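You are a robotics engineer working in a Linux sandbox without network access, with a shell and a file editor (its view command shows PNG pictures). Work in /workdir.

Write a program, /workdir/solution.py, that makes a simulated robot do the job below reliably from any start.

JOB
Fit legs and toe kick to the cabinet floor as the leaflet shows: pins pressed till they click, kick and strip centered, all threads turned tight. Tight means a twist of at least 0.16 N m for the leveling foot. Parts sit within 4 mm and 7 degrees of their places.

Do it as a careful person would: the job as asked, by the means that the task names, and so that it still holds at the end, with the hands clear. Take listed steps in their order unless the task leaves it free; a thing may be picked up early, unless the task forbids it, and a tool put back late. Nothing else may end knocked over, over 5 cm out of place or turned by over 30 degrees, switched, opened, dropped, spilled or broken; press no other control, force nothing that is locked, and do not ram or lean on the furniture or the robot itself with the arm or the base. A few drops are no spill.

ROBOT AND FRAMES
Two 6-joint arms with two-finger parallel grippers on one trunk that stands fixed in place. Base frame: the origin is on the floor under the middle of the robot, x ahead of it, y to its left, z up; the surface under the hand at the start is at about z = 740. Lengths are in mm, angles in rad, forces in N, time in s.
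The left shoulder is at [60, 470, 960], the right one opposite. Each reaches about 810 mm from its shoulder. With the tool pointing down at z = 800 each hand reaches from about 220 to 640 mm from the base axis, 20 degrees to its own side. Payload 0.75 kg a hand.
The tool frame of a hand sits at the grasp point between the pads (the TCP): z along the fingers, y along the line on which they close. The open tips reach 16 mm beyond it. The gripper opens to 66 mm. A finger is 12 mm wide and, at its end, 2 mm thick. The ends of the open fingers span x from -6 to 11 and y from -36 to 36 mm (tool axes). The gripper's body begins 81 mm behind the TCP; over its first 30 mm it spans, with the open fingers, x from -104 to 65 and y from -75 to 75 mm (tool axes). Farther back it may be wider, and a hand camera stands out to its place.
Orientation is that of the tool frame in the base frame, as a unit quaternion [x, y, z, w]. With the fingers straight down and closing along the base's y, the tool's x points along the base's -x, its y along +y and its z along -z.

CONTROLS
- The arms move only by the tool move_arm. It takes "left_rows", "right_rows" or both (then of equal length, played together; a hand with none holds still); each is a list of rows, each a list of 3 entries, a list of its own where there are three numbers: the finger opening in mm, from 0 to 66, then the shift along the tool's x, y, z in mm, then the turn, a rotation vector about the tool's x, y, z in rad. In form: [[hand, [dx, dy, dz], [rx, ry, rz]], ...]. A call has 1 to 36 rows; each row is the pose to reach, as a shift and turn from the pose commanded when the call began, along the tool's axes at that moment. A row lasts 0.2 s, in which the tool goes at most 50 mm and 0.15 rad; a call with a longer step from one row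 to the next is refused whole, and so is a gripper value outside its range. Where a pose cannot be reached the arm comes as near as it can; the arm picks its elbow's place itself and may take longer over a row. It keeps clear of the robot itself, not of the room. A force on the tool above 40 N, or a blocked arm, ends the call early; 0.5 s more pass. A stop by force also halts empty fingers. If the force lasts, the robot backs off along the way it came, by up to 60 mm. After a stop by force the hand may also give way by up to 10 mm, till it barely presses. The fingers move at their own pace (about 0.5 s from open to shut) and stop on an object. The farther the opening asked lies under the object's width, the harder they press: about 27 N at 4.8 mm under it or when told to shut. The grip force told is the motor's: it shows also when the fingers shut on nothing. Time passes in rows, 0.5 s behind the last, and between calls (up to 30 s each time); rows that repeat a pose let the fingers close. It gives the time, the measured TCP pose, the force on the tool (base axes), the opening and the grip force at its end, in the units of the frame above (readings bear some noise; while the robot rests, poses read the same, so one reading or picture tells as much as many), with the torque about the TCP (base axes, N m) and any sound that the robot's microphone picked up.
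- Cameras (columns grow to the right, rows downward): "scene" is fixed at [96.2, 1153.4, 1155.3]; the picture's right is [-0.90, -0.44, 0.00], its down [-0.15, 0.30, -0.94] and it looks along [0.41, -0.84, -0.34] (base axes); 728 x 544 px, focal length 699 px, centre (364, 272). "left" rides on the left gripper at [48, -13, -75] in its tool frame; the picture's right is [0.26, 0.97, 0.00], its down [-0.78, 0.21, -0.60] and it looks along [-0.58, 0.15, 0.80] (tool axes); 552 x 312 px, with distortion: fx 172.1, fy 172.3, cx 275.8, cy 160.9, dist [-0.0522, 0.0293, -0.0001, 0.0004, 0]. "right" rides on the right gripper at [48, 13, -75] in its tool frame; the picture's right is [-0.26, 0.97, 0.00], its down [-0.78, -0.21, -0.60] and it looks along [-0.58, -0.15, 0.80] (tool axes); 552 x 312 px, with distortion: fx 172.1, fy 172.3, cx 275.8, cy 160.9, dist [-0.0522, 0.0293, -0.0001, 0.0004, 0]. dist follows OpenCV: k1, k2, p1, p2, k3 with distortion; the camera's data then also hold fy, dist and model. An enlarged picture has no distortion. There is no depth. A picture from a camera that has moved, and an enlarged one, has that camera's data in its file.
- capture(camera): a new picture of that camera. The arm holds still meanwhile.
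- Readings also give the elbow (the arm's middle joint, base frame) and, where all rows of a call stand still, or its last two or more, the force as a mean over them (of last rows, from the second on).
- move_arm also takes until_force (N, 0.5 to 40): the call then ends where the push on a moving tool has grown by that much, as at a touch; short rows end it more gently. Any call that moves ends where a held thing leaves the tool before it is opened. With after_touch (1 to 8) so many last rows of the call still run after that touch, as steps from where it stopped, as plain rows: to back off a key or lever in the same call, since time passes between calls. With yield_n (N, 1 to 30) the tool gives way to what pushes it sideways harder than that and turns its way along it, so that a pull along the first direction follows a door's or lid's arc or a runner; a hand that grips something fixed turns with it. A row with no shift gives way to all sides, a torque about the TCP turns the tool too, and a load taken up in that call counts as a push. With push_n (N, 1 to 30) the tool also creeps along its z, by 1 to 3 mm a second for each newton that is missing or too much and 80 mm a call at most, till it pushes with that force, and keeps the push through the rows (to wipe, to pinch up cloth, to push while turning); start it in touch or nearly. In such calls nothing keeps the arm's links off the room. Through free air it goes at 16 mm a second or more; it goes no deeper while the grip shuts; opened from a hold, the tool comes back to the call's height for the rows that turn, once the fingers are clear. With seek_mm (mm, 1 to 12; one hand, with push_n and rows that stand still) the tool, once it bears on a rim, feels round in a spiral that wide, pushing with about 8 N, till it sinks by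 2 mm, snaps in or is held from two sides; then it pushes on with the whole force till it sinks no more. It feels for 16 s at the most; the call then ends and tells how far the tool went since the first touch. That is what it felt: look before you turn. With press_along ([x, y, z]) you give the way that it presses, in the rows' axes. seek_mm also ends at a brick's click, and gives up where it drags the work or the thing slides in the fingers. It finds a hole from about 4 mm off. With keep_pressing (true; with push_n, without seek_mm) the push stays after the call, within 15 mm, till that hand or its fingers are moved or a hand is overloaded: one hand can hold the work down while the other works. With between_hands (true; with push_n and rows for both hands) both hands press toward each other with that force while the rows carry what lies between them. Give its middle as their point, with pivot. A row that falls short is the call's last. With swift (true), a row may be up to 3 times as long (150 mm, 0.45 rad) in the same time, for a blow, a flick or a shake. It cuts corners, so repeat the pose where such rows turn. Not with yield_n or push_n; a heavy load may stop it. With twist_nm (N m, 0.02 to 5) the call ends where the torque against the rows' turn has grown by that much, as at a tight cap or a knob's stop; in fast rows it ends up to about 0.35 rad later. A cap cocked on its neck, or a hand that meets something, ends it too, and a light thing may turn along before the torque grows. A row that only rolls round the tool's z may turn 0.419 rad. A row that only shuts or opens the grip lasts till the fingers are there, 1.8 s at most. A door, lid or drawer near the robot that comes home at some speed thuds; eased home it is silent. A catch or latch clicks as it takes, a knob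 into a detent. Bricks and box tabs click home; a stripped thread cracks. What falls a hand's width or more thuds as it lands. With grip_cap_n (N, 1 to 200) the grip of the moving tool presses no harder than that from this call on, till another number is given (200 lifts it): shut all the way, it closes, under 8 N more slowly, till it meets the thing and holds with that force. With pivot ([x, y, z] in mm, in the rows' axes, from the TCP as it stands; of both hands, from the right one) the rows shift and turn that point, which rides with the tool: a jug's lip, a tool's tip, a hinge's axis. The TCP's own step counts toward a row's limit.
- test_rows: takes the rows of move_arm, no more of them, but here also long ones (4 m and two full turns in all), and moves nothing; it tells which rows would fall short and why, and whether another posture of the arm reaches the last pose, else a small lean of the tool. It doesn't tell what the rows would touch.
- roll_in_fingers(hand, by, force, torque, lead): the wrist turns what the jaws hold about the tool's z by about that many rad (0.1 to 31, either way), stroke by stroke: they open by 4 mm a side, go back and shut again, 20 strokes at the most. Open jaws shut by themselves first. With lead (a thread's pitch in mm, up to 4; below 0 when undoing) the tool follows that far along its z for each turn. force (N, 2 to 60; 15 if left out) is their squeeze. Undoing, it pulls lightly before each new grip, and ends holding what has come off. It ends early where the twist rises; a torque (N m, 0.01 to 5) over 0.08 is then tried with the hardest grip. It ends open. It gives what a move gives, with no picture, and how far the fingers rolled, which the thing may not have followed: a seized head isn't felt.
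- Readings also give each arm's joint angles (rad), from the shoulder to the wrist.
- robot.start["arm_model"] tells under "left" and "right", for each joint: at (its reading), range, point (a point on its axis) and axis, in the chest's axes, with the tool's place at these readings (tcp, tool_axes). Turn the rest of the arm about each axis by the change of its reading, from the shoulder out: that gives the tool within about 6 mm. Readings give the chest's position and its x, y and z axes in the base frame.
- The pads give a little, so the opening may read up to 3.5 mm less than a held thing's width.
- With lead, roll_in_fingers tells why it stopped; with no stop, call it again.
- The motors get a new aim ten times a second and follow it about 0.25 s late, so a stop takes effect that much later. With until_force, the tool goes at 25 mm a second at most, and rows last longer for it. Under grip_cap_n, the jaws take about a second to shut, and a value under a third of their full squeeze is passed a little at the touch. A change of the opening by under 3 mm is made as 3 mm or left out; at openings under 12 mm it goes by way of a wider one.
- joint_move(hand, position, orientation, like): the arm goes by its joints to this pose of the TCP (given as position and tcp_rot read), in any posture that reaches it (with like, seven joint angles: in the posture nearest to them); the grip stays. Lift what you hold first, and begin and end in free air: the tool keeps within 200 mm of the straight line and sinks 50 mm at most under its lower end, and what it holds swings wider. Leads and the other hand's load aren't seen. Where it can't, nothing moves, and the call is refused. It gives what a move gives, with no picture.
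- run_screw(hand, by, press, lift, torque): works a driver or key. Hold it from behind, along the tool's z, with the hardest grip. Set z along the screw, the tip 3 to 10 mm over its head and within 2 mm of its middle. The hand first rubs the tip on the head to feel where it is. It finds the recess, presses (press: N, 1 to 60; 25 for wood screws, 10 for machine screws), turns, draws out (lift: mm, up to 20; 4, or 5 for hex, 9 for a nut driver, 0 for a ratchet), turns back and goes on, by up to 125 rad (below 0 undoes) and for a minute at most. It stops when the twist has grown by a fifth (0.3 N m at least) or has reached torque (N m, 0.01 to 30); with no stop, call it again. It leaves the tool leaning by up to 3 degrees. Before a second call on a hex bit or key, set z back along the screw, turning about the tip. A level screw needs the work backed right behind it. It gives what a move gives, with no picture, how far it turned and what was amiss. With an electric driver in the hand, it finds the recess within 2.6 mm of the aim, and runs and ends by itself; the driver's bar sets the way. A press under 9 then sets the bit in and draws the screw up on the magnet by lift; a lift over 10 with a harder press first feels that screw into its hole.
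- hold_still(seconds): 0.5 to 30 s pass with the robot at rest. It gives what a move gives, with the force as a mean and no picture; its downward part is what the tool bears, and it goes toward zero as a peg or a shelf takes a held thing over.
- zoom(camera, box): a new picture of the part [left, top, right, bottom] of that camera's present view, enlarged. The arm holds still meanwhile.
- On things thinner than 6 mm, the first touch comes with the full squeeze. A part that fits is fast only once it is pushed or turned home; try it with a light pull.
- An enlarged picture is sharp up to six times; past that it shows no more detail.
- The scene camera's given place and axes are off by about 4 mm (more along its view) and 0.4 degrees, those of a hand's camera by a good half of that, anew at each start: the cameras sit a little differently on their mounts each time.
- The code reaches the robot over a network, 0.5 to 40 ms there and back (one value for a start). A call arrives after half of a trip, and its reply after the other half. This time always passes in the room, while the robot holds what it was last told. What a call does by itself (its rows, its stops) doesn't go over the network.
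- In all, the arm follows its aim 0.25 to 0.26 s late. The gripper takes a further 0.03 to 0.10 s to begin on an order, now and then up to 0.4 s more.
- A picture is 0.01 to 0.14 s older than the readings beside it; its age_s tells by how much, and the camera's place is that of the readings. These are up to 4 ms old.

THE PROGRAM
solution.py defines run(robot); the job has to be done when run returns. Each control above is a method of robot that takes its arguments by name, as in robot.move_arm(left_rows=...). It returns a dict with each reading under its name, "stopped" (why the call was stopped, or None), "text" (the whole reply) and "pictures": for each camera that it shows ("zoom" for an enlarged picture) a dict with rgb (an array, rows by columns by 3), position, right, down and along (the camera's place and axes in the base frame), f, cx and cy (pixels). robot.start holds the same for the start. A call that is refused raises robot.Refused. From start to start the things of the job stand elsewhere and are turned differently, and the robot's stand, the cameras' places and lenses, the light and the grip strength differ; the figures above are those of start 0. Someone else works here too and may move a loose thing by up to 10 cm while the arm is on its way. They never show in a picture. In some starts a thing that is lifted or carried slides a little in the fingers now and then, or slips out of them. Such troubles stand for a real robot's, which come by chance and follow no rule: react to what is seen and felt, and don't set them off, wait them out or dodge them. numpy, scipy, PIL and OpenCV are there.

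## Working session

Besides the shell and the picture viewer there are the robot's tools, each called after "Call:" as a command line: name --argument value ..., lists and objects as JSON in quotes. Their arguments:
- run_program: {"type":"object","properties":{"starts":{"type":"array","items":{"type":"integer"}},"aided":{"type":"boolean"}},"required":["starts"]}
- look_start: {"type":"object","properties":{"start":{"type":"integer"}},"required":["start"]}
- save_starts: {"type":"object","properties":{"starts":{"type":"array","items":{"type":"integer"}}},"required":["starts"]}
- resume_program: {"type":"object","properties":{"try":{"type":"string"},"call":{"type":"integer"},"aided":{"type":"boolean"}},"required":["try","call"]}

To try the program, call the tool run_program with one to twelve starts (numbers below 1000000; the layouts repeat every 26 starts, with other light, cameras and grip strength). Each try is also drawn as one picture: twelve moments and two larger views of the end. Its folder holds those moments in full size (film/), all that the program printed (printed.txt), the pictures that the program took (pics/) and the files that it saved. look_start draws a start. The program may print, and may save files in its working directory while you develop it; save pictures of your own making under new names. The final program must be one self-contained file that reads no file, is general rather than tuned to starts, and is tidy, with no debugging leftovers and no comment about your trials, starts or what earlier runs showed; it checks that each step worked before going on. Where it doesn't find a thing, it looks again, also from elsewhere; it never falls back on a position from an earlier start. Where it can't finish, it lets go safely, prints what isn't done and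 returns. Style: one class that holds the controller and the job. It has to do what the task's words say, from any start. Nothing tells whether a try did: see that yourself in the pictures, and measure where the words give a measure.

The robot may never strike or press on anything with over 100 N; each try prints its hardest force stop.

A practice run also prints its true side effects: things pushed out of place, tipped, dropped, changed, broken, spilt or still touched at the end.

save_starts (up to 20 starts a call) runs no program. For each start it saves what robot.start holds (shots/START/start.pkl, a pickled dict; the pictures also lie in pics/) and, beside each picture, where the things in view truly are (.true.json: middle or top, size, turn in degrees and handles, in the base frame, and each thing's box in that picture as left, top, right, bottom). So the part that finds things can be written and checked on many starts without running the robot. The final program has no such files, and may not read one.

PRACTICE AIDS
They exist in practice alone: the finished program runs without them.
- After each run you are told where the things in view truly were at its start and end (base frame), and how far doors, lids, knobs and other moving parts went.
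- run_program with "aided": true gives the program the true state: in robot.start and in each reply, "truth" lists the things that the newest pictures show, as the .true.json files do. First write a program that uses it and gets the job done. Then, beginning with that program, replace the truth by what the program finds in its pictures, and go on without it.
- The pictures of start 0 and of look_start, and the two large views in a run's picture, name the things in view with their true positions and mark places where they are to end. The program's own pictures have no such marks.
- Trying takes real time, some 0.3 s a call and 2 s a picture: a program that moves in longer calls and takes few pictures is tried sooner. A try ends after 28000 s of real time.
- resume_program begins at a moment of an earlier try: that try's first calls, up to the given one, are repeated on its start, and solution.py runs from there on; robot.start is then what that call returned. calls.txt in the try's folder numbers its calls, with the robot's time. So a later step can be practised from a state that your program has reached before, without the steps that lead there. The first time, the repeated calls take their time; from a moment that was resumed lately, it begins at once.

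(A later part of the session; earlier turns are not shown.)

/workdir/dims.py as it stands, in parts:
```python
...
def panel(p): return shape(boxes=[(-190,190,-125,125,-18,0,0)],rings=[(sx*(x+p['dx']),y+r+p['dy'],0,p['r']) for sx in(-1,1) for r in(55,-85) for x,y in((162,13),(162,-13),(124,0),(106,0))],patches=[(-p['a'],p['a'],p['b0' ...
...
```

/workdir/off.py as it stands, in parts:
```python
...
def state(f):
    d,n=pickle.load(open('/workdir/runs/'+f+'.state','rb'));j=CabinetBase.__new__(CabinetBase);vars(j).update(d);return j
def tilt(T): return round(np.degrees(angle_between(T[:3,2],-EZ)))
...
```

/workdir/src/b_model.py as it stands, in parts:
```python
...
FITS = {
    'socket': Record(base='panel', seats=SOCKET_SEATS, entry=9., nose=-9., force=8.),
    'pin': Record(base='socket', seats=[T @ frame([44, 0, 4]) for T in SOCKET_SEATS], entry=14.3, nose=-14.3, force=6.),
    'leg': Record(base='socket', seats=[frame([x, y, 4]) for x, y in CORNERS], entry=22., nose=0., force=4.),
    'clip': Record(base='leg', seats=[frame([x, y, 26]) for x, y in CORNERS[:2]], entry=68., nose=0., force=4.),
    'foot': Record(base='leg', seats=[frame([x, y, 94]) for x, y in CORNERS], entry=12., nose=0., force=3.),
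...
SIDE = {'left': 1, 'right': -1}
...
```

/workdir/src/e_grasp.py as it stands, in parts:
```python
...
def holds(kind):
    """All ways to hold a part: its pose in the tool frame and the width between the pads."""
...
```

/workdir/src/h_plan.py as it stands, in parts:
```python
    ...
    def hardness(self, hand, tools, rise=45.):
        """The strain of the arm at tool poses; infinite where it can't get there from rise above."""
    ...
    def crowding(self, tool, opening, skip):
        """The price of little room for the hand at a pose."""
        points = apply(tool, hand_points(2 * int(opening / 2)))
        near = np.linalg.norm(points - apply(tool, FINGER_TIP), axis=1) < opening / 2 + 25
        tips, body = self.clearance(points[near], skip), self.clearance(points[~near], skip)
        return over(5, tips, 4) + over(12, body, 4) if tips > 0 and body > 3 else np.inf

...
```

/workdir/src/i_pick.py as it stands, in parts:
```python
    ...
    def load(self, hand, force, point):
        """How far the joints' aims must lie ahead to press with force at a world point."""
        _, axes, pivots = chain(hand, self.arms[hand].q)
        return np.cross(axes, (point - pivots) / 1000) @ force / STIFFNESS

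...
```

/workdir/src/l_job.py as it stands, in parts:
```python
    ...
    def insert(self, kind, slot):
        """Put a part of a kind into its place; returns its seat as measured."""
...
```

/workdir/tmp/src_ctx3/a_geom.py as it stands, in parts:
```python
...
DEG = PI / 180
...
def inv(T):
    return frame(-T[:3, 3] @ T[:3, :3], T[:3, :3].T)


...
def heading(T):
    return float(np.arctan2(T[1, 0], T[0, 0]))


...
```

```bash
cd /workdir; for s in 0 1 2 3 5 7 9 10; do echo "=== $s"; grep -E "THINGS|TROUBLE|RECOVER|rediscover|follow_panel" runs/030_start$s/log.txt | cut -c1-260 | uniq -f2 | head -24; done
```

```text
=== 0
[ 537 #78] THINGS kick:0.78 leaflet:0.87 strip:0.93 block:0.91 pin:0.77 pin:0.71 pin:0.71 pin:0.69 socket:0.74 socket:0.72 socket:0.70 socket:0.68 foot:0.86 foot:0.85 foot:0.83 foot:0.83 clip:0.72 clip:0.69 leg:0.62 leg:0.62 leg:0.61 leg:0.58 MB 283
[3763 #602] TROUBLE RuntimeError('the left hand met something') trace:1408
[3763 #602] RECOVER [('left', 0.0, False), ('right', 60.2, False)]
[3862 #624] rediscover foot [225.1 122.9 759.8]
[3862 #624] TROUBLE RuntimeError('no hand can bring a foot to its place') bring:1842 < insert:1879
[3862 #624] RECOVER [('left', 0.0, False), ('right', 60.2, False)]
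[3862 #624] TROUBLE RuntimeError('no hand can bring a foot to its place') bring:1842 < insert:1879
[3862 #624] RECOVER [('left', 0.0, False), ('right', 60.2, False)]
[3862 #624] TROUBLE RuntimeError('no hand can bring a foot to its place') bring:1842 < insert:1879
[3862 #624] RECOVER [('left', 0.0, False), ('right', 60.2, False)]
[3863 #624] TROUBLE RuntimeError('no hand can bring a foot to its place') bring:1842 < insert:1879
[3863 #624] RECOVER [('left', 0.0, False), ('right', 60.2, False)]
[3863 #624] TROUBLE RuntimeError('no hand can bring a foot to its place') bring:1842 < insert:1879
[3863 #624] RECOVER [('left', 0.0, False), ('right', 60.2, False)]
=== 1
[ 520 #78] THINGS kick:0.76 leaflet:0.82 strip:0.94 block:0.90 pin:0.80 pin:0.78 pin:0.77 pin:0.75 socket:0.78 socket:0.76 socket:0.74 socket:0.74 foot:0.86 foot:0.85 foot:0.75 foot:0.67 clip:0.75 clip:0.71 leg:0.69 leg:0.66 leg:0.65 leg:0.59 MB 282
[2657 #480] TROUBLE RuntimeError('no hand can bring a clip to its place') bring:1842 < insert:1879
[2657 #480] RECOVER [('left', 46.8, False), ('right', 38.2, False)]
[2661 #481] TROUBLE RuntimeError('no hand can bring a clip to its place') bring:1842 < insert:1879
[2661 #481] RECOVER [('left', 46.8, False), ('right', 38.2, False)]
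[2661 #481] TROUBLE RuntimeError('no hand can bring a clip to its place') bring:1842 < insert:1879
[2661 #481] RECOVER [('left', 46.8, False), ('right', 38.2, False)]
[2661 #481] TROUBLE RuntimeError('no hand can bring a clip to its place') bring:1842 < insert:1879
[2661 #481] RECOVER [('left', 46.8, False), ('right', 38.2, False)]
[2661 #481] TROUBLE RuntimeError('no hand can bring a clip to its place') bring:1842 < insert:1879
[2661 #481] RECOVER [('left', 46.8, False), ('right', 38.2, False)]
[2661 #481] TROUBLE RuntimeError('no hand can bring a clip to its place') bring:1842 < insert:1879
[2661 #481] RECOVER [('left', 46.8, False), ('right', 38.2, False)]
[2661 #481] TROUBLE RuntimeError('no hand can bring a clip to its place') bring:1842 < insert:1879
[2661 #481] RECOVER [('left', 46.8, False), ('right', 38.2, False)]
=== 2
[ 528 #78] THINGS kick:0.77 leaflet:0.87 strip:0.95 block:0.90 pin:0.78 pin:0.76 pin:0.76 pin:0.73 socket:0.79 socket:0.75 socket:0.71 socket:0.69 foot:0.85 foot:0.85 foot:0.80 foot:0.74 clip:0.75 clip:0.72 leg:0.67 leg:0.62 leg:0.57 leg:0.54 MB 283
[ 900 #161] TROUBLE RuntimeError('no hand can bring a socket to its place') bring:1842 < insert:1879
[ 900 #161] RECOVER [('left', 47.0, False), ('right', 46.6, False)]
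[ 900 #161] TROUBLE RuntimeError('no hand can bring a socket to its place') bring:1842 < insert:1879
[ 900 #161] RECOVER [('left', 47.0, False), ('right', 46.6, False)]
[ 900 #161] TROUBLE RuntimeError('no hand can bring a socket to its place') bring:1842 < insert:1879
[ 900 #161] RECOVER [('left', 47.0, False), ('right', 46.6, False)]
[ 900 #161] TROUBLE RuntimeError('no hand can bring a socket to its place') bring:1842 < insert:1879
[ 900 #161] RECOVER [('left', 47.0, False), ('right', 46.6, False)]
[ 901 #161] TROUBLE RuntimeError('no hand can bring a socket to its place') bring:1842 < insert:1879
[ 901 #161] RECOVER [('left', 47.0, False), ('right', 46.6, False)]
[ 901 #161] TROUBLE RuntimeError('no hand can bring a socket to its place') bring:1842 < insert:1879
[ 901 #161] RECOVER [('left', 47.0, False), ('right', 46.6, False)]
[ 901 #161] TROUBLE RuntimeError('no hand can bring a socket to its place') bring:1842 < insert:1879
[ 901 #161] RECOVER [('left', 47.0, False), ('right', 46.6, False)]
=== 3
[ 518 #78] THINGS kick:0.75 leaflet:0.76 strip:0.94 block:0.92 pin:0.77 pin:0.76 pin:0.75 pin:0.74 socket:0.78 socket:0.74 socket:0.73 socket:0.71 foot:0.84 foot:0.83 foot:0.82 foot:0.77 clip:0.75 clip:0.72 leg:0.63 leg:0.60 leg:0.60 leg:0.56 MB 284
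[2627 #450] TROUBLE RuntimeError('no hand can bring a clip to its place') bring:1842 < insert:1879
[2627 #450] RECOVER [('left', 38.1, False), ('right', 38.1, False)]
[2627 #450] TROUBLE RuntimeError('no hand can bring a clip to its place') bring:1842 < insert:1879
[2627 #450] RECOVER [('left', 38.1, False), ('right', 38.1, False)]
[2627 #450] TROUBLE RuntimeError('no hand can bring a clip to its place') bring:1842 < insert:1879
[2627 #450] RECOVER [('left', 38.1, False), ('right', 38.1, False)]
[2627 #450] TROUBLE RuntimeError('no hand can bring a clip to its place') bring:1842 < insert:1879
[2627 #450] RECOVER [('left', 38.1, False), ('right', 38.1, False)]
[2627 #450] TROUBLE RuntimeError('no hand can bring a clip to its place') bring:1842 < insert:1879
[2627 #450] RECOVER [('left', 38.1, False), ('right', 38.1, False)]
[2627 #450] TROUBLE RuntimeError('no hand can bring a clip to its place') bring:1842 < insert:1879
[2627 #450] RECOVER [('left', 38.1, False), ('right', 38.1, False)]
[2627 #450] TROUBLE RuntimeError('no hand can bring a clip to its place') bring:1842 < insert:1879
[2627 #450] RECOVER [('left', 38.1, False), ('right', 38.1, False)]
=== 5
[ 537 #78] THINGS kick:0.74 leaflet:0.76 strip:0.95 block:0.87 pin:0.77 pin:0.75 pin:0.70 pin:0.69 socket:0.78 socket:0.76 socket:0.74 socket:0.69 foot:0.88 foot:0.87 foot:0.86 foot:0.83 clip:0.69 clip:0.67 leg:0.68 leg:0.65 leg:0.65 leg:0.62 MB 284
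[1200 #212] TROUBLE RuntimeError('the fingers missed the pin') pick:1510
[1200 #212] RECOVER [('left', 27.9, True), ('right', 46.8, False)]
[2907 #495] TROUBLE RuntimeError('no hand can bring a clip to its place') bring:1842 < insert:1879
[2907 #495] RECOVER [('left', 46.8, False), ('right', 38.2, False)]
[2910 #496] TROUBLE RuntimeError('no hand can bring a clip to its place') bring:1842 < insert:1879
[2910 #496] RECOVER [('left', 46.8, False), ('right', 38.2, False)]
[2914 #497] TROUBLE RuntimeError('no hand can bring a clip to its place') bring:1842 < insert:1879
[2914 #497] RECOVER [('left', 46.8, False), ('right', 38.2, False)]
[2914 #497] TROUBLE RuntimeError('no hand can bring a clip to its place') bring:1842 < insert:1879
[2914 #497] RECOVER [('left', 46.8, False), ('right', 38.2, False)]
[2914 #497] TROUBLE RuntimeError('no hand can bring a clip to its place') bring:1842 < insert:1879
[2914 #497] RECOVER [('left', 46.8, False), ('right', 38.2, False)]
[2915 #497] TROUBLE RuntimeError('no hand can bring a clip to its place') bring:1842 < insert:1879
[2915 #497] RECOVER [('left', 46.8, False), ('right', 38.2, False)]
[2915 #497] TROUBLE RuntimeError('no hand can bring a clip to its place') bring:1842 < insert:1879
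[2915 #497] RECOVER [('left', 46.8, False), ('right', 38.2, False)]
=== 7
[ 514 #78] THINGS kick:0.78 leaflet:0.83 strip:0.95 block:0.93 pin:0.80 pin:0.79 pin:0.78 pin:0.67 socket:0.82 socket:0.81 socket:0.77 socket:0.76 foot:0.85 foot:0.84 foot:0.84 foot:0.82 clip:0.73 clip:0.71 leg:0.68 leg:0.67 leg:0.62 leg:0.62 MB 282
[ 839 #153] TROUBLE RuntimeError('no hand can bring a socket to its place') bring:1842 < insert:1879
[ 839 #153] RECOVER [('left', 46.8, False), ('right', 0.0, False)]
[ 839 #153] TROUBLE RuntimeError('no hand can bring a socket to its place') bring:1842 < insert:1879
[ 839 #153] RECOVER [('left', 46.8, False), ('right', 0.0, False)]
[ 840 #153] TROUBLE RuntimeError('no hand can bring a socket to its place') bring:1842 < insert:1879
[ 840 #153] RECOVER [('left', 46.8, False), ('right', 0.0, False)]
[ 840 #153] TROUBLE RuntimeError('no hand can bring a socket to its place') bring:1842 < insert:1879
[ 840 #153] RECOVER [('left', 46.8, False), ('right', 0.0, False)]
[ 840 #153] TROUBLE RuntimeError('no hand can bring a socket to its place') bring:1842 < insert:1879
[ 840 #153] RECOVER [('left', 46.8, False), ('right', 0.0, False)]
[ 840 #153] TROUBLE RuntimeError('no hand can bring a socket to its place') bring:1842 < insert:1879
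[ 840 #153] RECOVER [('left', 46.8, False), ('right', 0.0, False)]
[ 840 #153] TROUBLE RuntimeError('no hand can bring a socket to its place') bring:1842 < insert:1879
[ 840 #153] RECOVER [('left', 46.8, False), ('right', 0.0, False)]
=== 9
[ 503 #78] THINGS kick:0.74 leaflet:0.89 strip:0.97 block:0.94 pin:0.78 pin:0.74 pin:0.73 pin:0.72 socket:0.81 socket:0.78 socket:0.76 socket:0.75 foot:0.81 foot:0.81 foot:0.79 foot:0.72 clip:0.77 clip:0.73 leg:0.64 leg:0.64 leg:0.61 leg:0.50 MB 282
[ 616 #107] rediscover socket [613.6 481.3 757.5]
[2696 #457] rediscover leg [377.  149.9 772. ]
[2803 #465] rediscover leg [377.4 154.7 772. ]
[2872 #472] rediscover leg [377.4 155.1 772. ]
[2944 #479] rediscover leg [377.3 155.1 772. ]
[3015 #486] rediscover leg [377.3 155.2 772. ]
[3084 #493] rediscover leg [377.3 155.1 772. ]
[3152 #500] rediscover leg [377.1 155.  772. ]
[3224 #507] rediscover leg [377.5 155.1 772. ]
[3224 #507] TROUBLE RuntimeError('the leg could not be taken') bring:1851 < insert:1879
[3224 #507] RECOVER [('left', 0.0, False), ('right', 0.0, False)]
[3298 #514] rediscover leg [377.7 155.2 772. ]
[3372 #521] rediscover leg [377.4 155.  772. ]
[3511 #535] rediscover leg [377.5 155.  772. ]
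[3583 #542] rediscover leg [377.4 155.1 772. ]
[3656 #549] rediscover leg [377.2 155.3 772. ]
[3721 #556] rediscover leg [377.4 155.1 772. ]
[3784 #563] rediscover leg [377.5 155.2 772. ]
[3784 #563] TROUBLE RuntimeError('the leg could not be taken') bring:1851 < insert:1879
[3784 #563] RECOVER [('left', 0.0, False), ('right', 0.0, False)]
[3849 #570] rediscover leg [377.3 172.1 809. ]
[3894 #577] rediscover leg [226.6 104.8 754. ]
[3894 #577] TROUBLE RuntimeError('no hand can bring a leg to its place') bring:1842 < insert:1879
=== 10
[ 514 #78] THINGS kick:0.78 leaflet:0.90 strip:0.96 block:0.94 pin:0.82 pin:0.82 pin:0.79 pin:0.76 socket:0.82 socket:0.81 socket:0.80 socket:0.76 foot:0.88 foot:0.88 foot:0.87 foot:0.86 clip:0.76 clip:0.74 leg:0.72 leg:0.70 leg:0.68 leg:0.67 MB 281
[1455 #237] TROUBLE RuntimeError('the pin did not go down') insert:1884
[1455 #237] RECOVER [('left', 14.3, True), ('right', 0.0, False)]
[1706 #266] TROUBLE RuntimeError('the pin did not go down') insert:1884
[1706 #266] RECOVER [('left', 14.3, True), ('right', 0.0, False)]
[1958 #295] TROUBLE RuntimeError('the pin did not go down') insert:1884
[1958 #295] RECOVER [('left', 14.3, True), ('right', 0.0, False)]
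[2249 #326] TROUBLE RuntimeError('the pin did not go down') insert:1884
[2249 #326] RECOVER [('left', 14.3, True), ('right', 0.0, False)]
[2492 #353] TROUBLE RuntimeError('the pin did not go down') insert:1884
[2492 #353] RECOVER [('left', 14.3, True), ('right', 0.0, False)]
[4140 #626] TROUBLE RuntimeError('no hand can bring a clip to its place') bring:1842 < insert:1879
[4140 #626] RECOVER [('left', 46.8, False), ('right', 38.1, False)]
[4144 #627] TROUBLE RuntimeError('no hand can bring a clip to its place') bring:1842 < insert:1879
[4144 #627] RECOVER [('left', 46.8, False), ('right', 38.1, False)]
[4144 #627] TROUBLE RuntimeError('no hand can bring a clip to its place') bring:1842 < insert:1879
[4144 #627] RECOVER [('left', 46.8, False), ('right', 38.1, False)]
[4144 #627] TROUBLE RuntimeError('no hand can bring a clip to its place') bring:1842 < insert:1879
[4144 #627] RECOVER [('left', 46.8, False), ('right', 38.1, False)]
[4144 #627] TROUBLE RuntimeError('no hand can bring a clip to its place') bring:1842 < insert:1879
[4144 #627] RECOVER [('left', 46.8, False), ('right', 38.1, False)]
[4144 #627] TROUBLE RuntimeError('no hand can bring a clip to its place') bring:1842 < insert:1879
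[4144 #627] RECOVER [('left', 46.8, False), ('right', 38.1, False)]
[4144 #627] TROUBLE RuntimeError('no hand can bring a clip to its place') bring:1842 < insert:1879
```

```bash
cd /workdir; cat off.py ed.py t7.py; for s in 0 9; do echo "=== $s"; grep -E "STEP|PICK|peck|DONE" runs/030_start$s/log.txt | cut -c1-170; done
```

```text
# offline: load a state without a robot
import glob,os,sys
os.chdir('/workdir/tmp')
exec(''.join(open(f).read() for f in sorted(glob.glob('/workdir/src/[a-y]_*.py')))+open('/workdir/dbg.py').read())
def state(f):
    d,n=pickle.load(open('/workdir/runs/'+f+'.state','rb'));j=CabinetBase.__new__(CabinetBase);vars(j).update(d);return j
def tilt(T): return round(np.degrees(angle_between(T[:3,2],-EZ)))
def show(m): return m and (round(float(m.cost),1),m.hand,tilt(m.source@inv(m.hold.T)),tilt(m.goal@inv(m.hold.T)),m.last,m.goal[:3,3].round())
def sub(f,*pairs):
    f='/workdir/src/'+f;s=open(f).read()
    for a,b in zip(pairs[::2],pairs[1::2]):
        assert s.count(a)==1,(f,s.count(a),a)
        s=s.replace(a,b)
    open(f,'w').write(s)
def between(f,a,b):
    s=open('/workdir/src/'+f).read();i=s.index(a);return s[i:s.index(b,i)] if b else s[i:]
exec(open('/workdir/off.py').read());import json
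def truth(start):
    return {t['name']:t for f in glob.glob(f'/workdir/shots/{start}/pics/*.true.json') for t in json.load(open(f))['things']}
def sh(m): return m and (round(float(m.cost),1),m.hand[0],tilt(m.source@inv(m.hold.T)),int(m.lean/DEG),int(apply(inv(m.hold.T),m.hold.pinch)[0]))
for s in range(13):
    j=state('027_start9/survey');TR=truth(s)
    for a in j.arms.values(): a.error=np.zeros(18);a.held=None
    def T(n,z): t=TR[n];return frame([*t['centre'][:2],z],turn(EZ*t['yaw']*DEG))
    j.panel.T=T('cabinet floor panel',758);kick=Record(kind='kick',T=T('toe kick',746));strip=Record(kind='strip',T=T('sealing strip',740))
    j.things=[j.things[0],j.panel,kick,strip,Record(kind='stand',T=T('toe kick',740)),Record(kind='leaflet',T=frame([max(kick.T[0,3],strip.T[0,3])+55,kick.T[1,3],740],LEAFLET_LEAN))]+[Record(kind=k,T=j.panel.T@S) for k in list(FITS)[:5] for S in FITS[k].seats]
    G=lambda k:twins(k,j.panel.T@FITS[k].seats[0]@hooked(k,1,1,FITS[k].entry))
    o=[s,'kick',sh(j.plan(kick,G('kick'),35,False)),'stage',sh(j.plan(strip,twins('strip',j.panel.T@LANES['strip']),130,False))]
    kick.T=j.panel.T@FITS['kick'].seats[0]@frame(R=turn(-EX*.11));o+=['direct',sh(j.plan(strip,G('strip'),35,False))]
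    strip.T=j.panel.T@LANES['strip'];o+=['lane',sh(j.plan(strip,G('strip'),35,False))];print(*o)
=== 0
[ 537 #78] STEP socket 0
[ 537 #78] PICK socket [421. 540. 758.] left cost 0.0 last True tilt 0 0 lean 0 to [475. 347. 758.]
[ 606 #93]   peck True [0. 0.] [-0.6  0.1 -5.6]
[ 621 #98] DONE socket 0 clock 159.4
[ 621 #98] STEP socket 1
[ 621 #98] PICK socket [519. 464. 758.] left cost 0.08 last True tilt 5 5 lean 0 to [454.  48. 758.]
[ 696 #115]   peck False [0. 0.] [-1.4 -3.8  7. ]
[ 706 #117]   peck True [-0.3  0.5] [ 0.4  0.4 -5.3]
[ 724 #122] DONE socket 1 clock 188.7
[ 724 #122] STEP socket 2
[ 724 #122] PICK socket [307. 471. 758.] left cost 0.15 last True tilt 5 5 lean 0 to [335. 357. 758.]
[ 805 #140]   peck False [0. 0.] [ 0.1 -0.5  7.1]
[ 823 #143]   peck False [-0.3  0.5] [ 0.7 -2.2  7.3]
[ 834 #145]   peck True [-0.3 -0.5] [ 1.  -0.2 -5. ]
[ 857 #150] DONE socket 2 clock 223.8
[ 857 #150] STEP socket 3
[ 857 #150] PICK socket [631. 661. 758.] left cost 0.3 last True tilt 10 10 lean 0 to [314.  58. 758.]
[ 947 #168]   peck True [0. 0.] [ 0.3  0.4 -6.1]
[ 972 #173] DONE socket 3 clock 256.4
[ 972 #173] STEP pin 0
[ 973 #173] PICK pin [376. 662. 748.] left cost 9.6 last True tilt 40 50 lean 0 to [472. 304. 762.]
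[1081 #191]   peck True [0. 0.] [ 2.7  1.3 -4.8]
[1150 #202] DONE pin 0 clock 299.2
[1150 #202] STEP pin 1
[1157 #202] PICK pin [521. 541. 748.] left cost 11.38 last False tilt 0 0 lean 0 to [475. 175. 766.]
[1233 #216] PICK pin [475. 175. 766.] left cost 8.27 last True tilt 50 40 lean 0 to [457.  92. 762.]
[1346 #232]   peck True [0. 0.] [ 0.1  0.5 -4.4]
[1417 #242] DONE pin 1 clock 366.1
[1417 #242] STEP pin 2
[1421 #242] PICK pin [680. 460. 748.] left cost 12.13 last False tilt 10 10 lean 0 to [350. -50. 748.]
[1495 #255] PICK pin [352. -51. 748.] left cost 8.74 last True tilt 45 45 lean 0 to [332. 313. 762.]
[1577 #270]   peck True [0. 0.] [ 1.9  1.  -5. ]
[1647 #281] DONE pin 2 clock 429.2
[1647 #281] STEP pin 3
[1649 #281] PICK pin [576. 719. 754.] left cost 18.73 last False tilt 45 45 lean 0 to [350. 200. 766.]
[1735 #297] PICK pin [349. 199. 766.] left cost 8.78 last True tilt 50 40 lean 0 to [318. 102. 762.]
[1832 #313]   peck True [0. 0.] [ 0.2  0.3 -4. ]
[1889 #323] DONE pin 3 clock 495.6
[1889 #323] STEP leg 0
[1889 #323] PICK leg [ 471. -190.  791.] right cost 3.0 last False tilt 0 0 lean 0 to [275. -25. 740.]
[1948 #337] PICK leg [274. -25. 791.] left cost 0.0 last True tilt 0 0 lean 0 to [475. 347. 762.]
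[2027 #353]   peck True [0. 0.] [-0.1  0.  -5.7]
[2063 #359] DONE leg 0 clock 547.3
[2063 #359] STEP leg 1
[2063 #359] PICK leg [480. -91. 791.] right cost 2.77 last True tilt 30 30 lean 0 to [454.  48. 762.]
[2149 #378]   peck True [0. 0.] [-1.1 -0.3 -3.4]
[2184 #384] DONE leg 1 clock 551.2
[2184 #384] STEP leg 2
[2184 #384] PICK leg [ 630. -145.  791.] right cost 4.68 last False tilt 25 25 lean 0 to [275. -25. 740.]
[2245 #397] PICK leg [273. -25. 791.] left cost 0.0 last True tilt 0 0 lean 0 to [335. 357. 762.]
[2327 #413]   peck True [0. 0.] [ 0.2  0.8 -6.5]
[2366 #419] DONE leg 2 clock 632.9
[2366 #419] STEP leg 3
[2366 #419] PICK leg [587. -87. 791.] right cost 3.2 last True tilt 30 30 lean 0 to [314.  58. 762.]
[2443 #435]   peck True [0. 0.] [-1.1  0.  -5.6]
[2488 #441] DONE leg 3 clock 636.6
[2488 #441] STEP clip 0
[2488 #441] PICK clip [583. 558. 754.] left cost 1.02 last True tilt 0 0 lean 0 to [475. 347. 784.]
[2569 #458]   peck True [0. 0.] [-0.2 -0.9 -5.8]
[2615 #464] DONE clip 0 clock 694.7
[2615 #464] STEP clip 1
[2615 #464] PICK clip [725. 580. 754.] left cost 3.13 last True tilt 25 25 lean 0 to [454.  48. 784.]
[2691 #480]   peck True [0. 0.] [-0.2 -0.5 -6.7]
[2751 #486] DONE clip 1 clock 724.4
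[2751 #486] STEP foot 0
[2751 #486] PICK foot [ 311. -103.  752.] left cost 0.69 last True tilt 15 15 lean 0 to [475. 347. 852.]
[2824 #502]   peck True [0. 0.] [ 0.1 -0.8 -5.7]
[3215 #543] DONE foot 0 clock 813.6
[3215 #543] STEP foot 1
[3215 #543] PICK foot [ 548. -166.  752.] right cost 1.91 last True tilt 25 25 lean 0 to [454.  48. 852.]
[3304 #560]   peck False [0. 0.] [-1.9  2.   7. ]
[3322 #562]   peck True [-0.3  0.5] [-0.7 -1.7 -5.1]
[3806 #608] PICK foot [454.  48. 869.] left cost 0.08 last True tilt 5 5 lean 0 to [454.  48. 852.]
=== 9
[ 503 #78] STEP socket 0
[ 504 #78] PICK socket [323. 732. 758.] left cost 0.0 last True tilt 0 0 lean 0 to [454. 309. 758.]
[ 575 #95]   peck True [0. 0.] [-0.1 -0.2 -6.6]
[ 590 #100] DONE socket 0 clock 158.4
[ 590 #100] STEP socket 1
[ 590 #100] PICK socket [664. 493. 758.] left cost 1.1 last True tilt 15 15 lean 0 to [463.   9. 758.]
[ 616 #107] PICK socket [614. 481. 758.] left cost 1.1 last True tilt 15 15 lean 0 to [463.   9. 758.]
[ 703 #125]   peck False [0. 0.] [ 0.3 -0.9  6.6]
[ 713 #127]   peck True [-0.3  0.5] [ 0.4  0.3 -5.5]
[ 733 #132] DONE socket 1 clock 201.9
[ 733 #132] STEP socket 2
[ 733 #132] PICK socket [497. 503. 758.] left cost 0.0 last True tilt 0 0 lean 0 to [314. 304. 758.]
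[ 801 #147]   peck True [0. 0.] [-0.4 -0.4 -6. ]
[ 822 #152] DONE socket 2 clock 227.5
[ 822 #152] STEP socket 3
[ 822 #152] PICK socket [305. 434. 758.] left cost 0.5 last True tilt 0 0 lean 0 to [323.   4. 758.]
[ 900 #168]   peck True [0. 0.] [ 0.2  0.3 -3.9]
[ 927 #173] DONE socket 3 clock 255.3
[ 927 #173] STEP pin 0
[ 932 #173] PICK pin [317. 628. 748.] left cost 11.45 last False tilt 0 0 lean 0 to [400.  25. 766.]
[1016 #187] PICK pin [403.  27. 766.] left cost 8.17 last True tilt 50 40 lean 0 to [455. 265. 762.]
[1104 #203]   peck False [0. 0.] [-0.4 -0.8  3.5]
[1134 #206]   peck False [-0.3  0.5] [-2.1  1.7  8.4]
[1148 #208]   peck True [-0.3 -0.5] [ 0.4 -0.4 -3.5]
[1214 #219] DONE pin 0 clock 328.2
[1214 #219] STEP pin 1
[1219 #219] PICK pin [293. 574. 748.] left cost 11.76 last False tilt 5 5 lean 0 to [400.  25. 766.]
[1295 #232] PICK pin [399.  25. 766.] left cost 8.15 last True tilt 50 40 lean 0 to [462.  53. 762.]
[1412 #250]   peck True [0. 0.] [ 0.1  0.1 -3.9]
[1529 #263] DONE pin 1 clock 402.3
[1529 #263] STEP pin 2
[1532 #263] PICK pin [668. 560. 748.] left cost 12.58 last False tilt 15 15 lean 0 to [625. 525. 748.]
[1613 #278] PICK pin [626. 525. 748.] left cost 8.24 last True tilt 45 45 lean 0 to [315. 260. 762.]
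[1728 #296]   peck True [0. 0.] [ 0.3 -0.3 -3.7]
[1792 #307] DONE pin 2 clock 476.6
[1792 #307] STEP pin 3
[1795 #307] PICK pin [484. 460. 754.] left cost 19.39 last False tilt 40 50 lean 0 to [325. 125. 766.]
[1883 #322] PICK pin [325. 125. 766.] left cost 8.62 last True tilt 45 45 lean 0 to [322.  48. 762.]
[2038 #340]   peck True [0. 0.] [-0.2 -0.4 -4.2]
[2126 #351] DONE pin 3 clock 548.9
[2126 #351] STEP leg 0
[2127 #351] PICK leg [ 376. -107.  791.] right cost 3.08 last False tilt 0 0 lean 0 to [275. -75. 740.]
[2190 #366] PICK leg [276. -76. 791.] left cost 0.08 last True tilt 5 5 lean 0 to [454. 309. 762.]
[2282 #385]   peck True [0. 0.] [ 0.2 -1.1 -6.1]
[2322 #391] DONE leg 0 clock 606.4
[2322 #391] STEP leg 1
[2322 #391] PICK leg [ 559. -120.  791.] right cost 1.54 last True tilt 20 20 lean 0 to [463.   9. 762.]
[2417 #409]   peck False [0. 0.] [1.9 0.9 4.8]
[2444 #412]   peck False [-0.3  0.5] [1.7 0.5 4. ]
[2457 #414]   peck True [-0.3 -0.5] [ 1.9  0.4 -5.1]
[2499 #420] DONE leg 1 clock 609.9
[2499 #420] STEP leg 2
[2499 #420] PICK leg [ 538. -300.  791.] right cost 3.08 last False tilt 0 0 lean 0 to [275. -75. 740.]
[2696 #457] PICK leg [377. 150. 772.] left cost 8.7 last True tilt 40 50 lean 0 to [314. 304. 762.]
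[2803 #465] PICK leg [377. 155. 772.] left cost 8.7 last True tilt 40 50 lean 0 to [314. 304. 762.]
[2872 #472] PICK leg [377. 155. 772.] left cost 8.71 last True tilt 40 50 lean 0 to [314. 304. 762.]
[2944 #479] PICK leg [377. 155. 772.] left cost 8.71 last True tilt 40 50 lean 0 to [314. 304. 762.]
[3016 #486] PICK leg [377. 155. 772.] left cost 8.71 last True tilt 40 50 lean 0 to [314. 304. 762.]
[3084 #493] PICK leg [377. 155. 772.] left cost 8.71 last True tilt 40 50 lean 0 to [314. 304. 762.]
[3153 #500] PICK leg [377. 155. 772.] left cost 8.71 last True tilt 40 50 lean 0 to [314. 304. 762.]
[3224 #507] PICK leg [377. 155. 772.] left cost 8.7 last True tilt 40 50 lean 0 to [314. 304. 762.]
[3298 #514] PICK leg [378. 155. 772.] left cost 8.7 last True tilt 45 45 lean 0 to [314. 304. 762.]
[3372 #521] PICK leg [377. 155. 772.] left cost 8.7 last True tilt 40 50 lean 0 to [314. 304. 762.]
[3442 #528] PICK leg [377. 155. 772.] left cost 8.71 last True tilt 40 50 lean 0 to [314. 304. 762.]
[3512 #535] PICK leg [377. 155. 772.] left cost 8.7 last True tilt 40 50 lean 0 to [314. 304. 762.]
[3583 #542] PICK leg [377. 155. 772.] left cost 8.7 last True tilt 40 50 lean 0 to [314. 304. 762.]
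[3656 #549] PICK leg [377. 155. 772.] left cost 8.71 last True tilt 40 50 lean 0 to [314. 304. 762.]
[3721 #556] PICK leg [377. 155. 772.] left cost 8.7 last True tilt 40 50 lean 0 to [314. 304. 762.]
[3784 #563] PICK leg [377. 155. 772.] left cost 8.71 last True tilt 40 50 lean 0 to [314. 304. 762.]
[3849 #570] PICK leg [377. 172. 809.] left cost 0.0 last True tilt 0 0 lean 0 to [314. 304. 762.]
```

View /workdir/runs/030_start2/film.png

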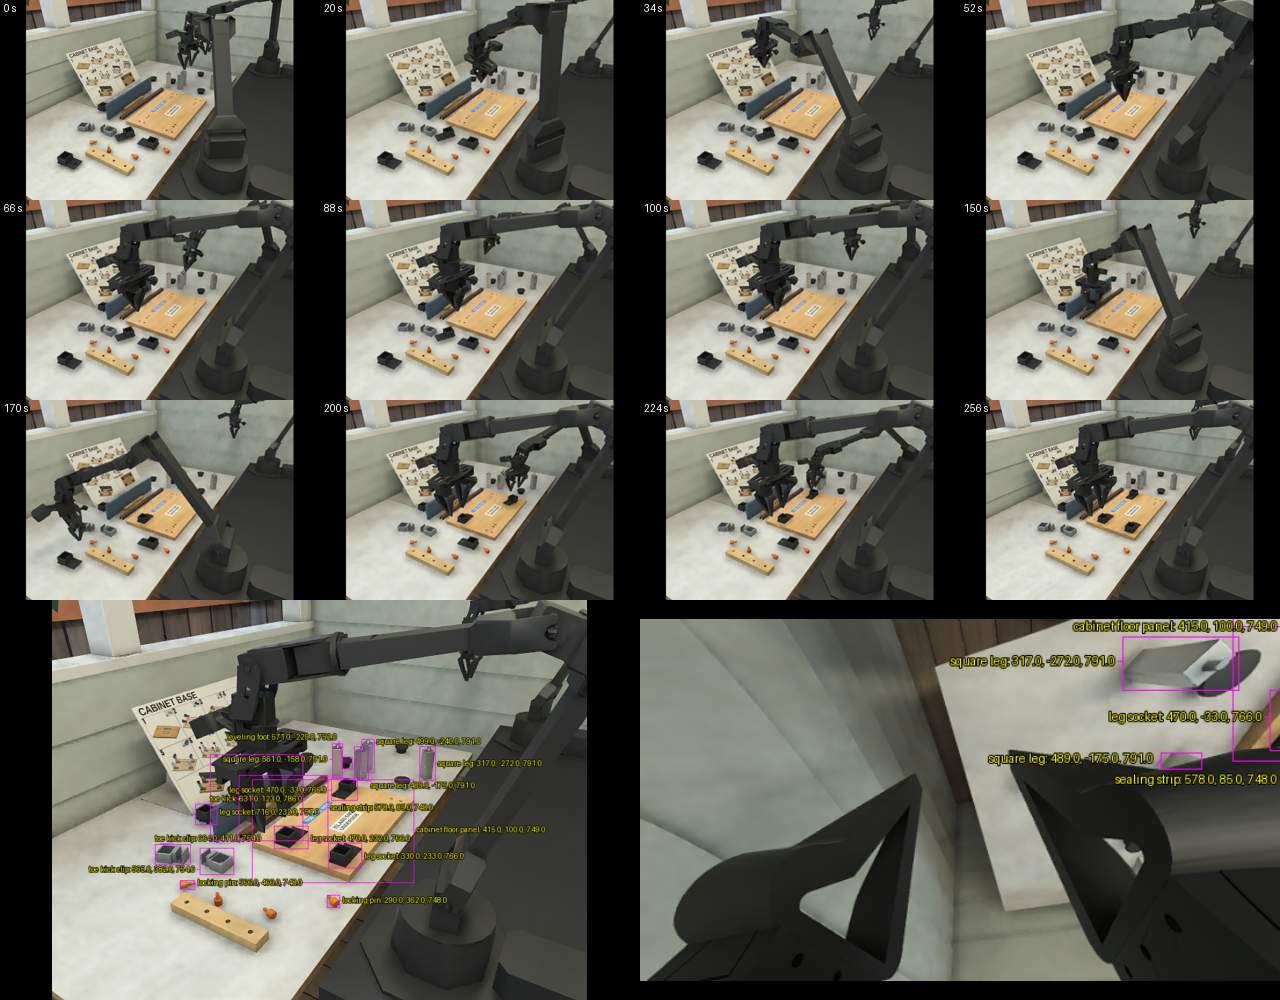

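View /workdir/runs/030_start7/film.png

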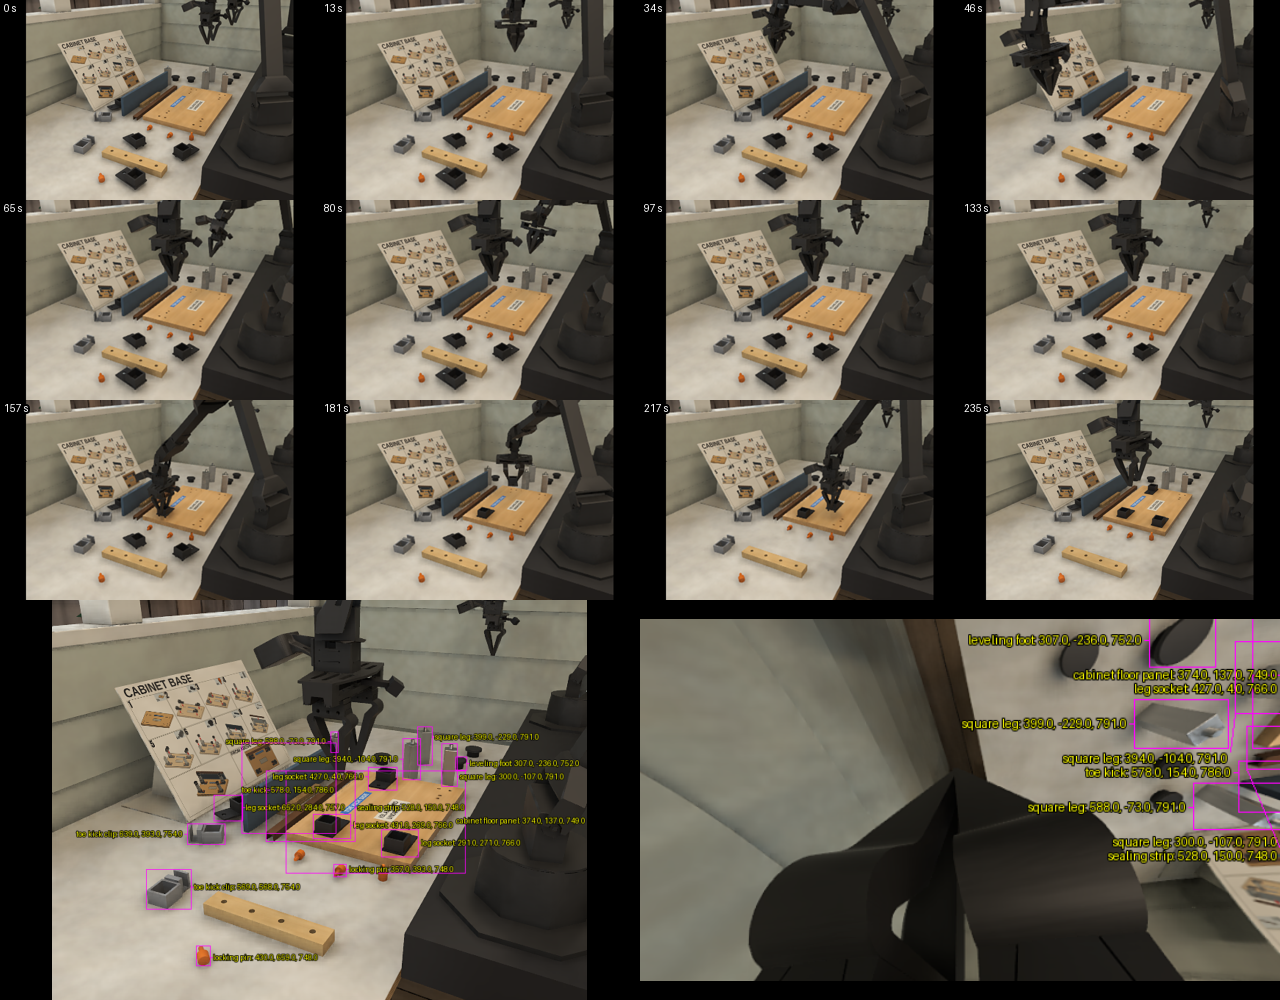

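```bash
cd /workdir; cat > t8.py <<'E'
exec(open('/workdir/off.py').read())
for f,kind,slot in (('030_start2/socket2','socket',3),('030_start7/socket2','socket',3),('030_start1/clip0','clip',1),('030_start3/leg3','clip',0),('030_start5/clip0','clip',1),('030_start10/clip0','clip',1)):
    j=state(f);print(f,'leaflet',[(t.T[:3,3].round(),round(heading(t.T)/DEG)) for t in j.things if t.kind=='leaflet'],'err',j.arms['left'].error[:6]/DEG)
    for t in j.things:
        if t.kind==kind and not t.fitted:
            print('  ',kind,t.T[:3,3],round(heading(t.T)/DEG))
            for hand in SIDE:
                H=holds(kind);tools=np.array([t.T@inv(h.T) for h in H]);c=j.hardness(hand,tools)
                ok=np.isfinite(c)
                print('    ',hand,[(tilt(tools[k]),round(float(c[k]),1),round(float(j.crowding(tools[k],H[k].width+14,[t])),1)) for k in np.argsort(c)[:10] if ok[k]])
    G=j.panel.T@FITS[kind].seats[slot]
    for hand in SIDE:
        H=holds(kind);tools=np.array([G@inv(h.T) for h in H]);c=j.hardness(hand,tools,FITS[kind].entry+30)
        print('   goal',hand,[(tilt(tools[k]),round(float(c[k]),1),round(float(j.crowding(tools[k],H[k].width+8,[])),1)) for k in np.argsort(c)[:10] if np.isfinite(c[k])])
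E
python3 t8.py; grep -E "PICK clip|clip . clock" runs/030_start{1,5,10}/log.txt; tail -5 runs/030_start1/replies.txt
```

```text
030_start2/socket2 leaflet [(array([773.,  54., 740.]), 2)] err [ 0.6  0.3 -0.1 -4.   1.2  0.5]
   socket [715.5 261.1 749. ] -90
     left [(35, 1.6, inf), (40, 2.1, inf), (35, 2.6, inf), (40, 2.9, inf), (45, 3.2, inf), (45, 3.6, inf), (50, 4.3, inf), (50, 4.4, inf), (55, 5.2, inf), (55, 5.3, inf)]
     right []
   goal left [(5, 0.0, 0.0), (5, 0.0, 0.0), (10, 0.1, 0.0), (10, 0.1, 0.0), (5, 0.2, 0.0), (10, 0.3, 0.0), (15, 0.3, 0.0), (15, 0.3, 0.0), (0, 0.3, 0.0), (15, 0.4, 0.0)]
   goal right [(0, 0.0, 0.0), (0, 0.0, 0.0), (5, 0.0, 0.0), (5, 0.0, 0.0), (5, 0.0, 0.0), (5, 0.0, 0.0), (10, 0.1, 0.0), (10, 0.1, 0.0), (10, 0.1, 0.0), (10, 0.1, 0.0)]
030_start7/socket2 leaflet [(array([722., 141., 740.]), -2)] err [ 0.3  0.1  0.   1.8 -2.8  0.3]
   socket [651.5 257.3 749. ] 67
     left [(15, 0.3, inf), (20, 0.5, inf), (25, 0.8, inf), (30, 1.1, inf), (35, 2.2, inf)]
     right []
   goal left [(0, 0.0, 0.0), (0, 0.0, 0.0), (5, 0.0, 0.0), (5, 0.0, 0.0), (5, 0.0, 0.0), (5, 0.0, 0.0), (10, 0.1, 0.0), (10, 0.1, 0.0), (10, 0.1, 0.0), (10, 0.1, 0.0)]
   goal right [(0, 0.0, 0.0), (0, 0.0, 0.0), (5, 0.0, 0.0), (5, 0.0, 0.0), (5, 0.0, 0.0), (5, 0.0, 0.0), (10, 0.1, 0.0), (10, 0.1, 0.0), (10, 0.1, 1.5), (10, 0.1, 0.0)]
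030_start1/clip0 leaflet [(array([721., 189., 740.]), 6)] err [-0.2  0.1  0.2 -1.  -2.   2.6]
   clip [664.1 558.3 740. ] 9
     left []
     right []
   goal left [(10, 0.1, 1.0), (15, 0.3, 1.1), (5, 0.5, 1.0), (20, 0.5, 1.1), (10, 0.7, 1.0), (15, 0.8, inf), (25, 0.8, 1.1), (20, 0.8, inf), (5, 0.9, 1.0), (25, 1.0, inf)]
   goal right []
030_start3/leg3 leaflet [(array([719.,  40., 740.]), -1)] err [-0.1 -0.5  0.6  0.2 -0.  -0.2]
   clip [680.2 475.  740. ] 158
     left []
     right []
   clip [719. 327. 740.] -5
     left []
     right []
   goal left [(0, 0.0, 1.0), (5, 0.0, 1.0), (5, 0.0, 1.0), (10, 0.1, 1.0), (10, 0.1, 1.0), (15, 0.3, 1.1), (15, 0.3, 1.1), (20, 0.5, 1.1), (20, 0.6, 1.1), (25, 0.8, 1.1)]
   goal right []
030_start5/clip0 leaflet [(array([708.,  51., 740.]), 7)] err [-0.5 -0.3  0.7 -0.6 -0.   0.3]
   clip [782.5 422.  740. ] 89
     left []
     right []
   goal left [(40, 2.1, inf), (35, 2.1, inf), (40, 2.1, 2.0), (35, 2.3, 1.1), (45, 2.5, inf), (45, 2.5, inf), (30, 2.9, inf), (50, 3.0, inf), (50, 3.0, inf), (55, 3.7, inf)]
   goal right [(0, 0.0, 1.0), (5, 0.0, 1.0), (10, 0.1, 1.0), (5, 0.2, 1.0), (15, 0.3, 1.1), (10, 0.5, 1.0), (5, 0.5, 1.0), (20, 0.5, 1.1), (0, 0.5, 1.0), (15, 0.5, inf)]
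030_start10/clip0 leaflet [(array([756., 197., 740.]), 2)] err [-0.5 -0.4  0.6  1.   0.4 -4.8]
   clip [681.2 461.4 740. ] 156
     left []
     right []
   goal left [(15, 0.3, 1.1), (10, 0.4, 1.0), (20, 0.5, 1.1), (15, 0.5, inf), (10, 0.5, 1.0), (20, 0.6, inf), (25, 0.8, 1.1), (25, 0.8, inf), (30, 1.1, 1.1), (30, 1.1, inf)]
   goal right [(25, 0.8, 1.1), (20, 0.8, 1.1), (20, 0.9, inf), (25, 1.0, inf), (30, 1.1, 1.1), (30, 1.2, inf), (35, 1.5, 1.1), (35, 1.5, inf), (15, 1.8, inf), (40, 1.9, 2.0)]
runs/030_start1/log.txt:[2509 #454] PICK clip [685. 486. 754.] left cost 3.23 last True tilt 20 20 lean 0 to [479. 362. 784.]
runs/030_start1/log.txt:[2657 #480] DONE clip 0 clock 732.7
runs/030_start5/log.txt:[2779 #472] PICK clip [655. 381. 754.] left cost 4.34 last True tilt 15 15 lean 0 to [453. 244. 784.]
runs/030_start5/log.txt:[2906 #495] DONE clip 0 clock 750.3
runs/030_start10/log.txt:[4023 #601] PICK clip [613. 636. 754.] left cost 1.0 last True tilt 0 0 lean 0 to [448. 315. 784.]
runs/030_start10/log.txt:[4140 #626] DONE clip 0 clock 984.4
477 move_arm {} 730.5 None 
478 move_arm {} 731.4 None 
479 move_arm {} 732.7 None 
481 move_arm {} 734.4 None 
482 move_arm {} 737.0 None 
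```

```bash
cd /workdir; python3 - <<'E'
import pickle,json,glob,numpy as np
s=pickle.load(open('shots/0/start.pkl','rb'))
for j in s['arm_model']['left']['joints'] if 'joints' in s['arm_model']['left'] else [s['arm_model']['left']]: print(j)
for st in range(13):
    T={}
    for f in glob.glob(f'shots/{st}/pics/*.true.json'):
        for t in json.load(open(f))['things']: T[(t['name'],tuple(np.round(t['centre'][:2]).astype(int).tolist()))]=t
    o=[]
    for (n,c),t in T.items():
        d=min(np.hypot(c[0]-60,c[1]-470),np.hypot(c[0]-60,c[1]+470))
        if n in('toe kick',): o.insert(0,f'KICK{c}{round(t["yaw"])}')
        elif d>585 and n not in('sealing strip','cabinet floor panel'): o.append(f'{n.split()[-1]}{c}d{int(d)}')
    print(st,len(T),' '.join(o))
E
```

```text
{'at': [0.88733, 0.185, 0.0, 1.47445, 0.00035, 1.49767, 0.88314], 'range': [[-3.05433, 3.05433], [-1.81514, 1.22173], [0.0, 0.0], [0.03491, 3.10669], [-3.05433, 3.05433], [-1.8326, 2.19911], [-3.05433, 3.05433]], 'point': [[60.0, 470.0, -48.0], [60.0, 470.0, 0.0], [60.0, 470.0, 0.0], [131.8, 381.8, 283.9], [257.6, 227.3, 266.2], [320.5, 150.1, 257.3], [319.5, 151.4, 152.6]], 'axis': [[0.0, 0.0, -1.0], [0.7754, 0.6315, 0.0], [0.0, 0.0, 0.0], [0.7754, 0.6315, 0.0], [-0.629, 0.7723, 0.0886], [0.7754, 0.6315, -0.0003], [0.0101, -0.0119, 0.9999]], 'slides': [False, False, False, False, False, False, False], 'tcp': [318.6, 152.5, 57.6], 'tool_axes': [[-1.0, 0.0033, 0.0093], [0.0034, 0.9999, 0.0119], [-0.0093, 0.0119, -0.9999]]}
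0 16 KICK(649, 125)-84 leg(633, -152)d655 socket(630, 665)d602 leg(590, -90)d652 clip(723, 585)d672 pin(680, 464)d620
1 16 KICK(641, 180)-96 leg(584, -63)d663 clip(657, 567)d604 clip(679, 480)d619 foot(661, -112)d699
2 16 KICK(631, 123)-89 leg(561, -158)d590 socket(716, 232)d697 clip(664, 411)d606
3 16 KICK(660, 89)-91 clip(679, 465)d619 clip(724, 341)d676
4 16 KICK(630, 223)-94 leg(519, -29)d636 clip(700, 370)d647 pin(665, 480)d605
5 16 KICK(635, 99)-90 clip(658, 373)d605 clip(772, 413)d714
6 16 KICK(643, 192)-89 leg(647, -84)d702 leg(593, -135)d629 foot(682, -235)d664
7 16 KICK(578, 154)-91 socket(652, 284)d620 leg(588, -73)d660
8 16 KICK(580, 141)-87 leg(704, -114)d735 socket(672, 401)d615
9 16 KICK(659, 150)-97 leg(558, -119)d609 socket(663, 492)d603 leg(586, -51)d672
10 16 KICK(611, 174)-97 clip(679, 446)d619
11 16 KICK(659, 194)-88 leg(506, -72)d597
12 16 KICK(596, 46)-93 leg(663, -170)d673 leg(704, -270)d674
```

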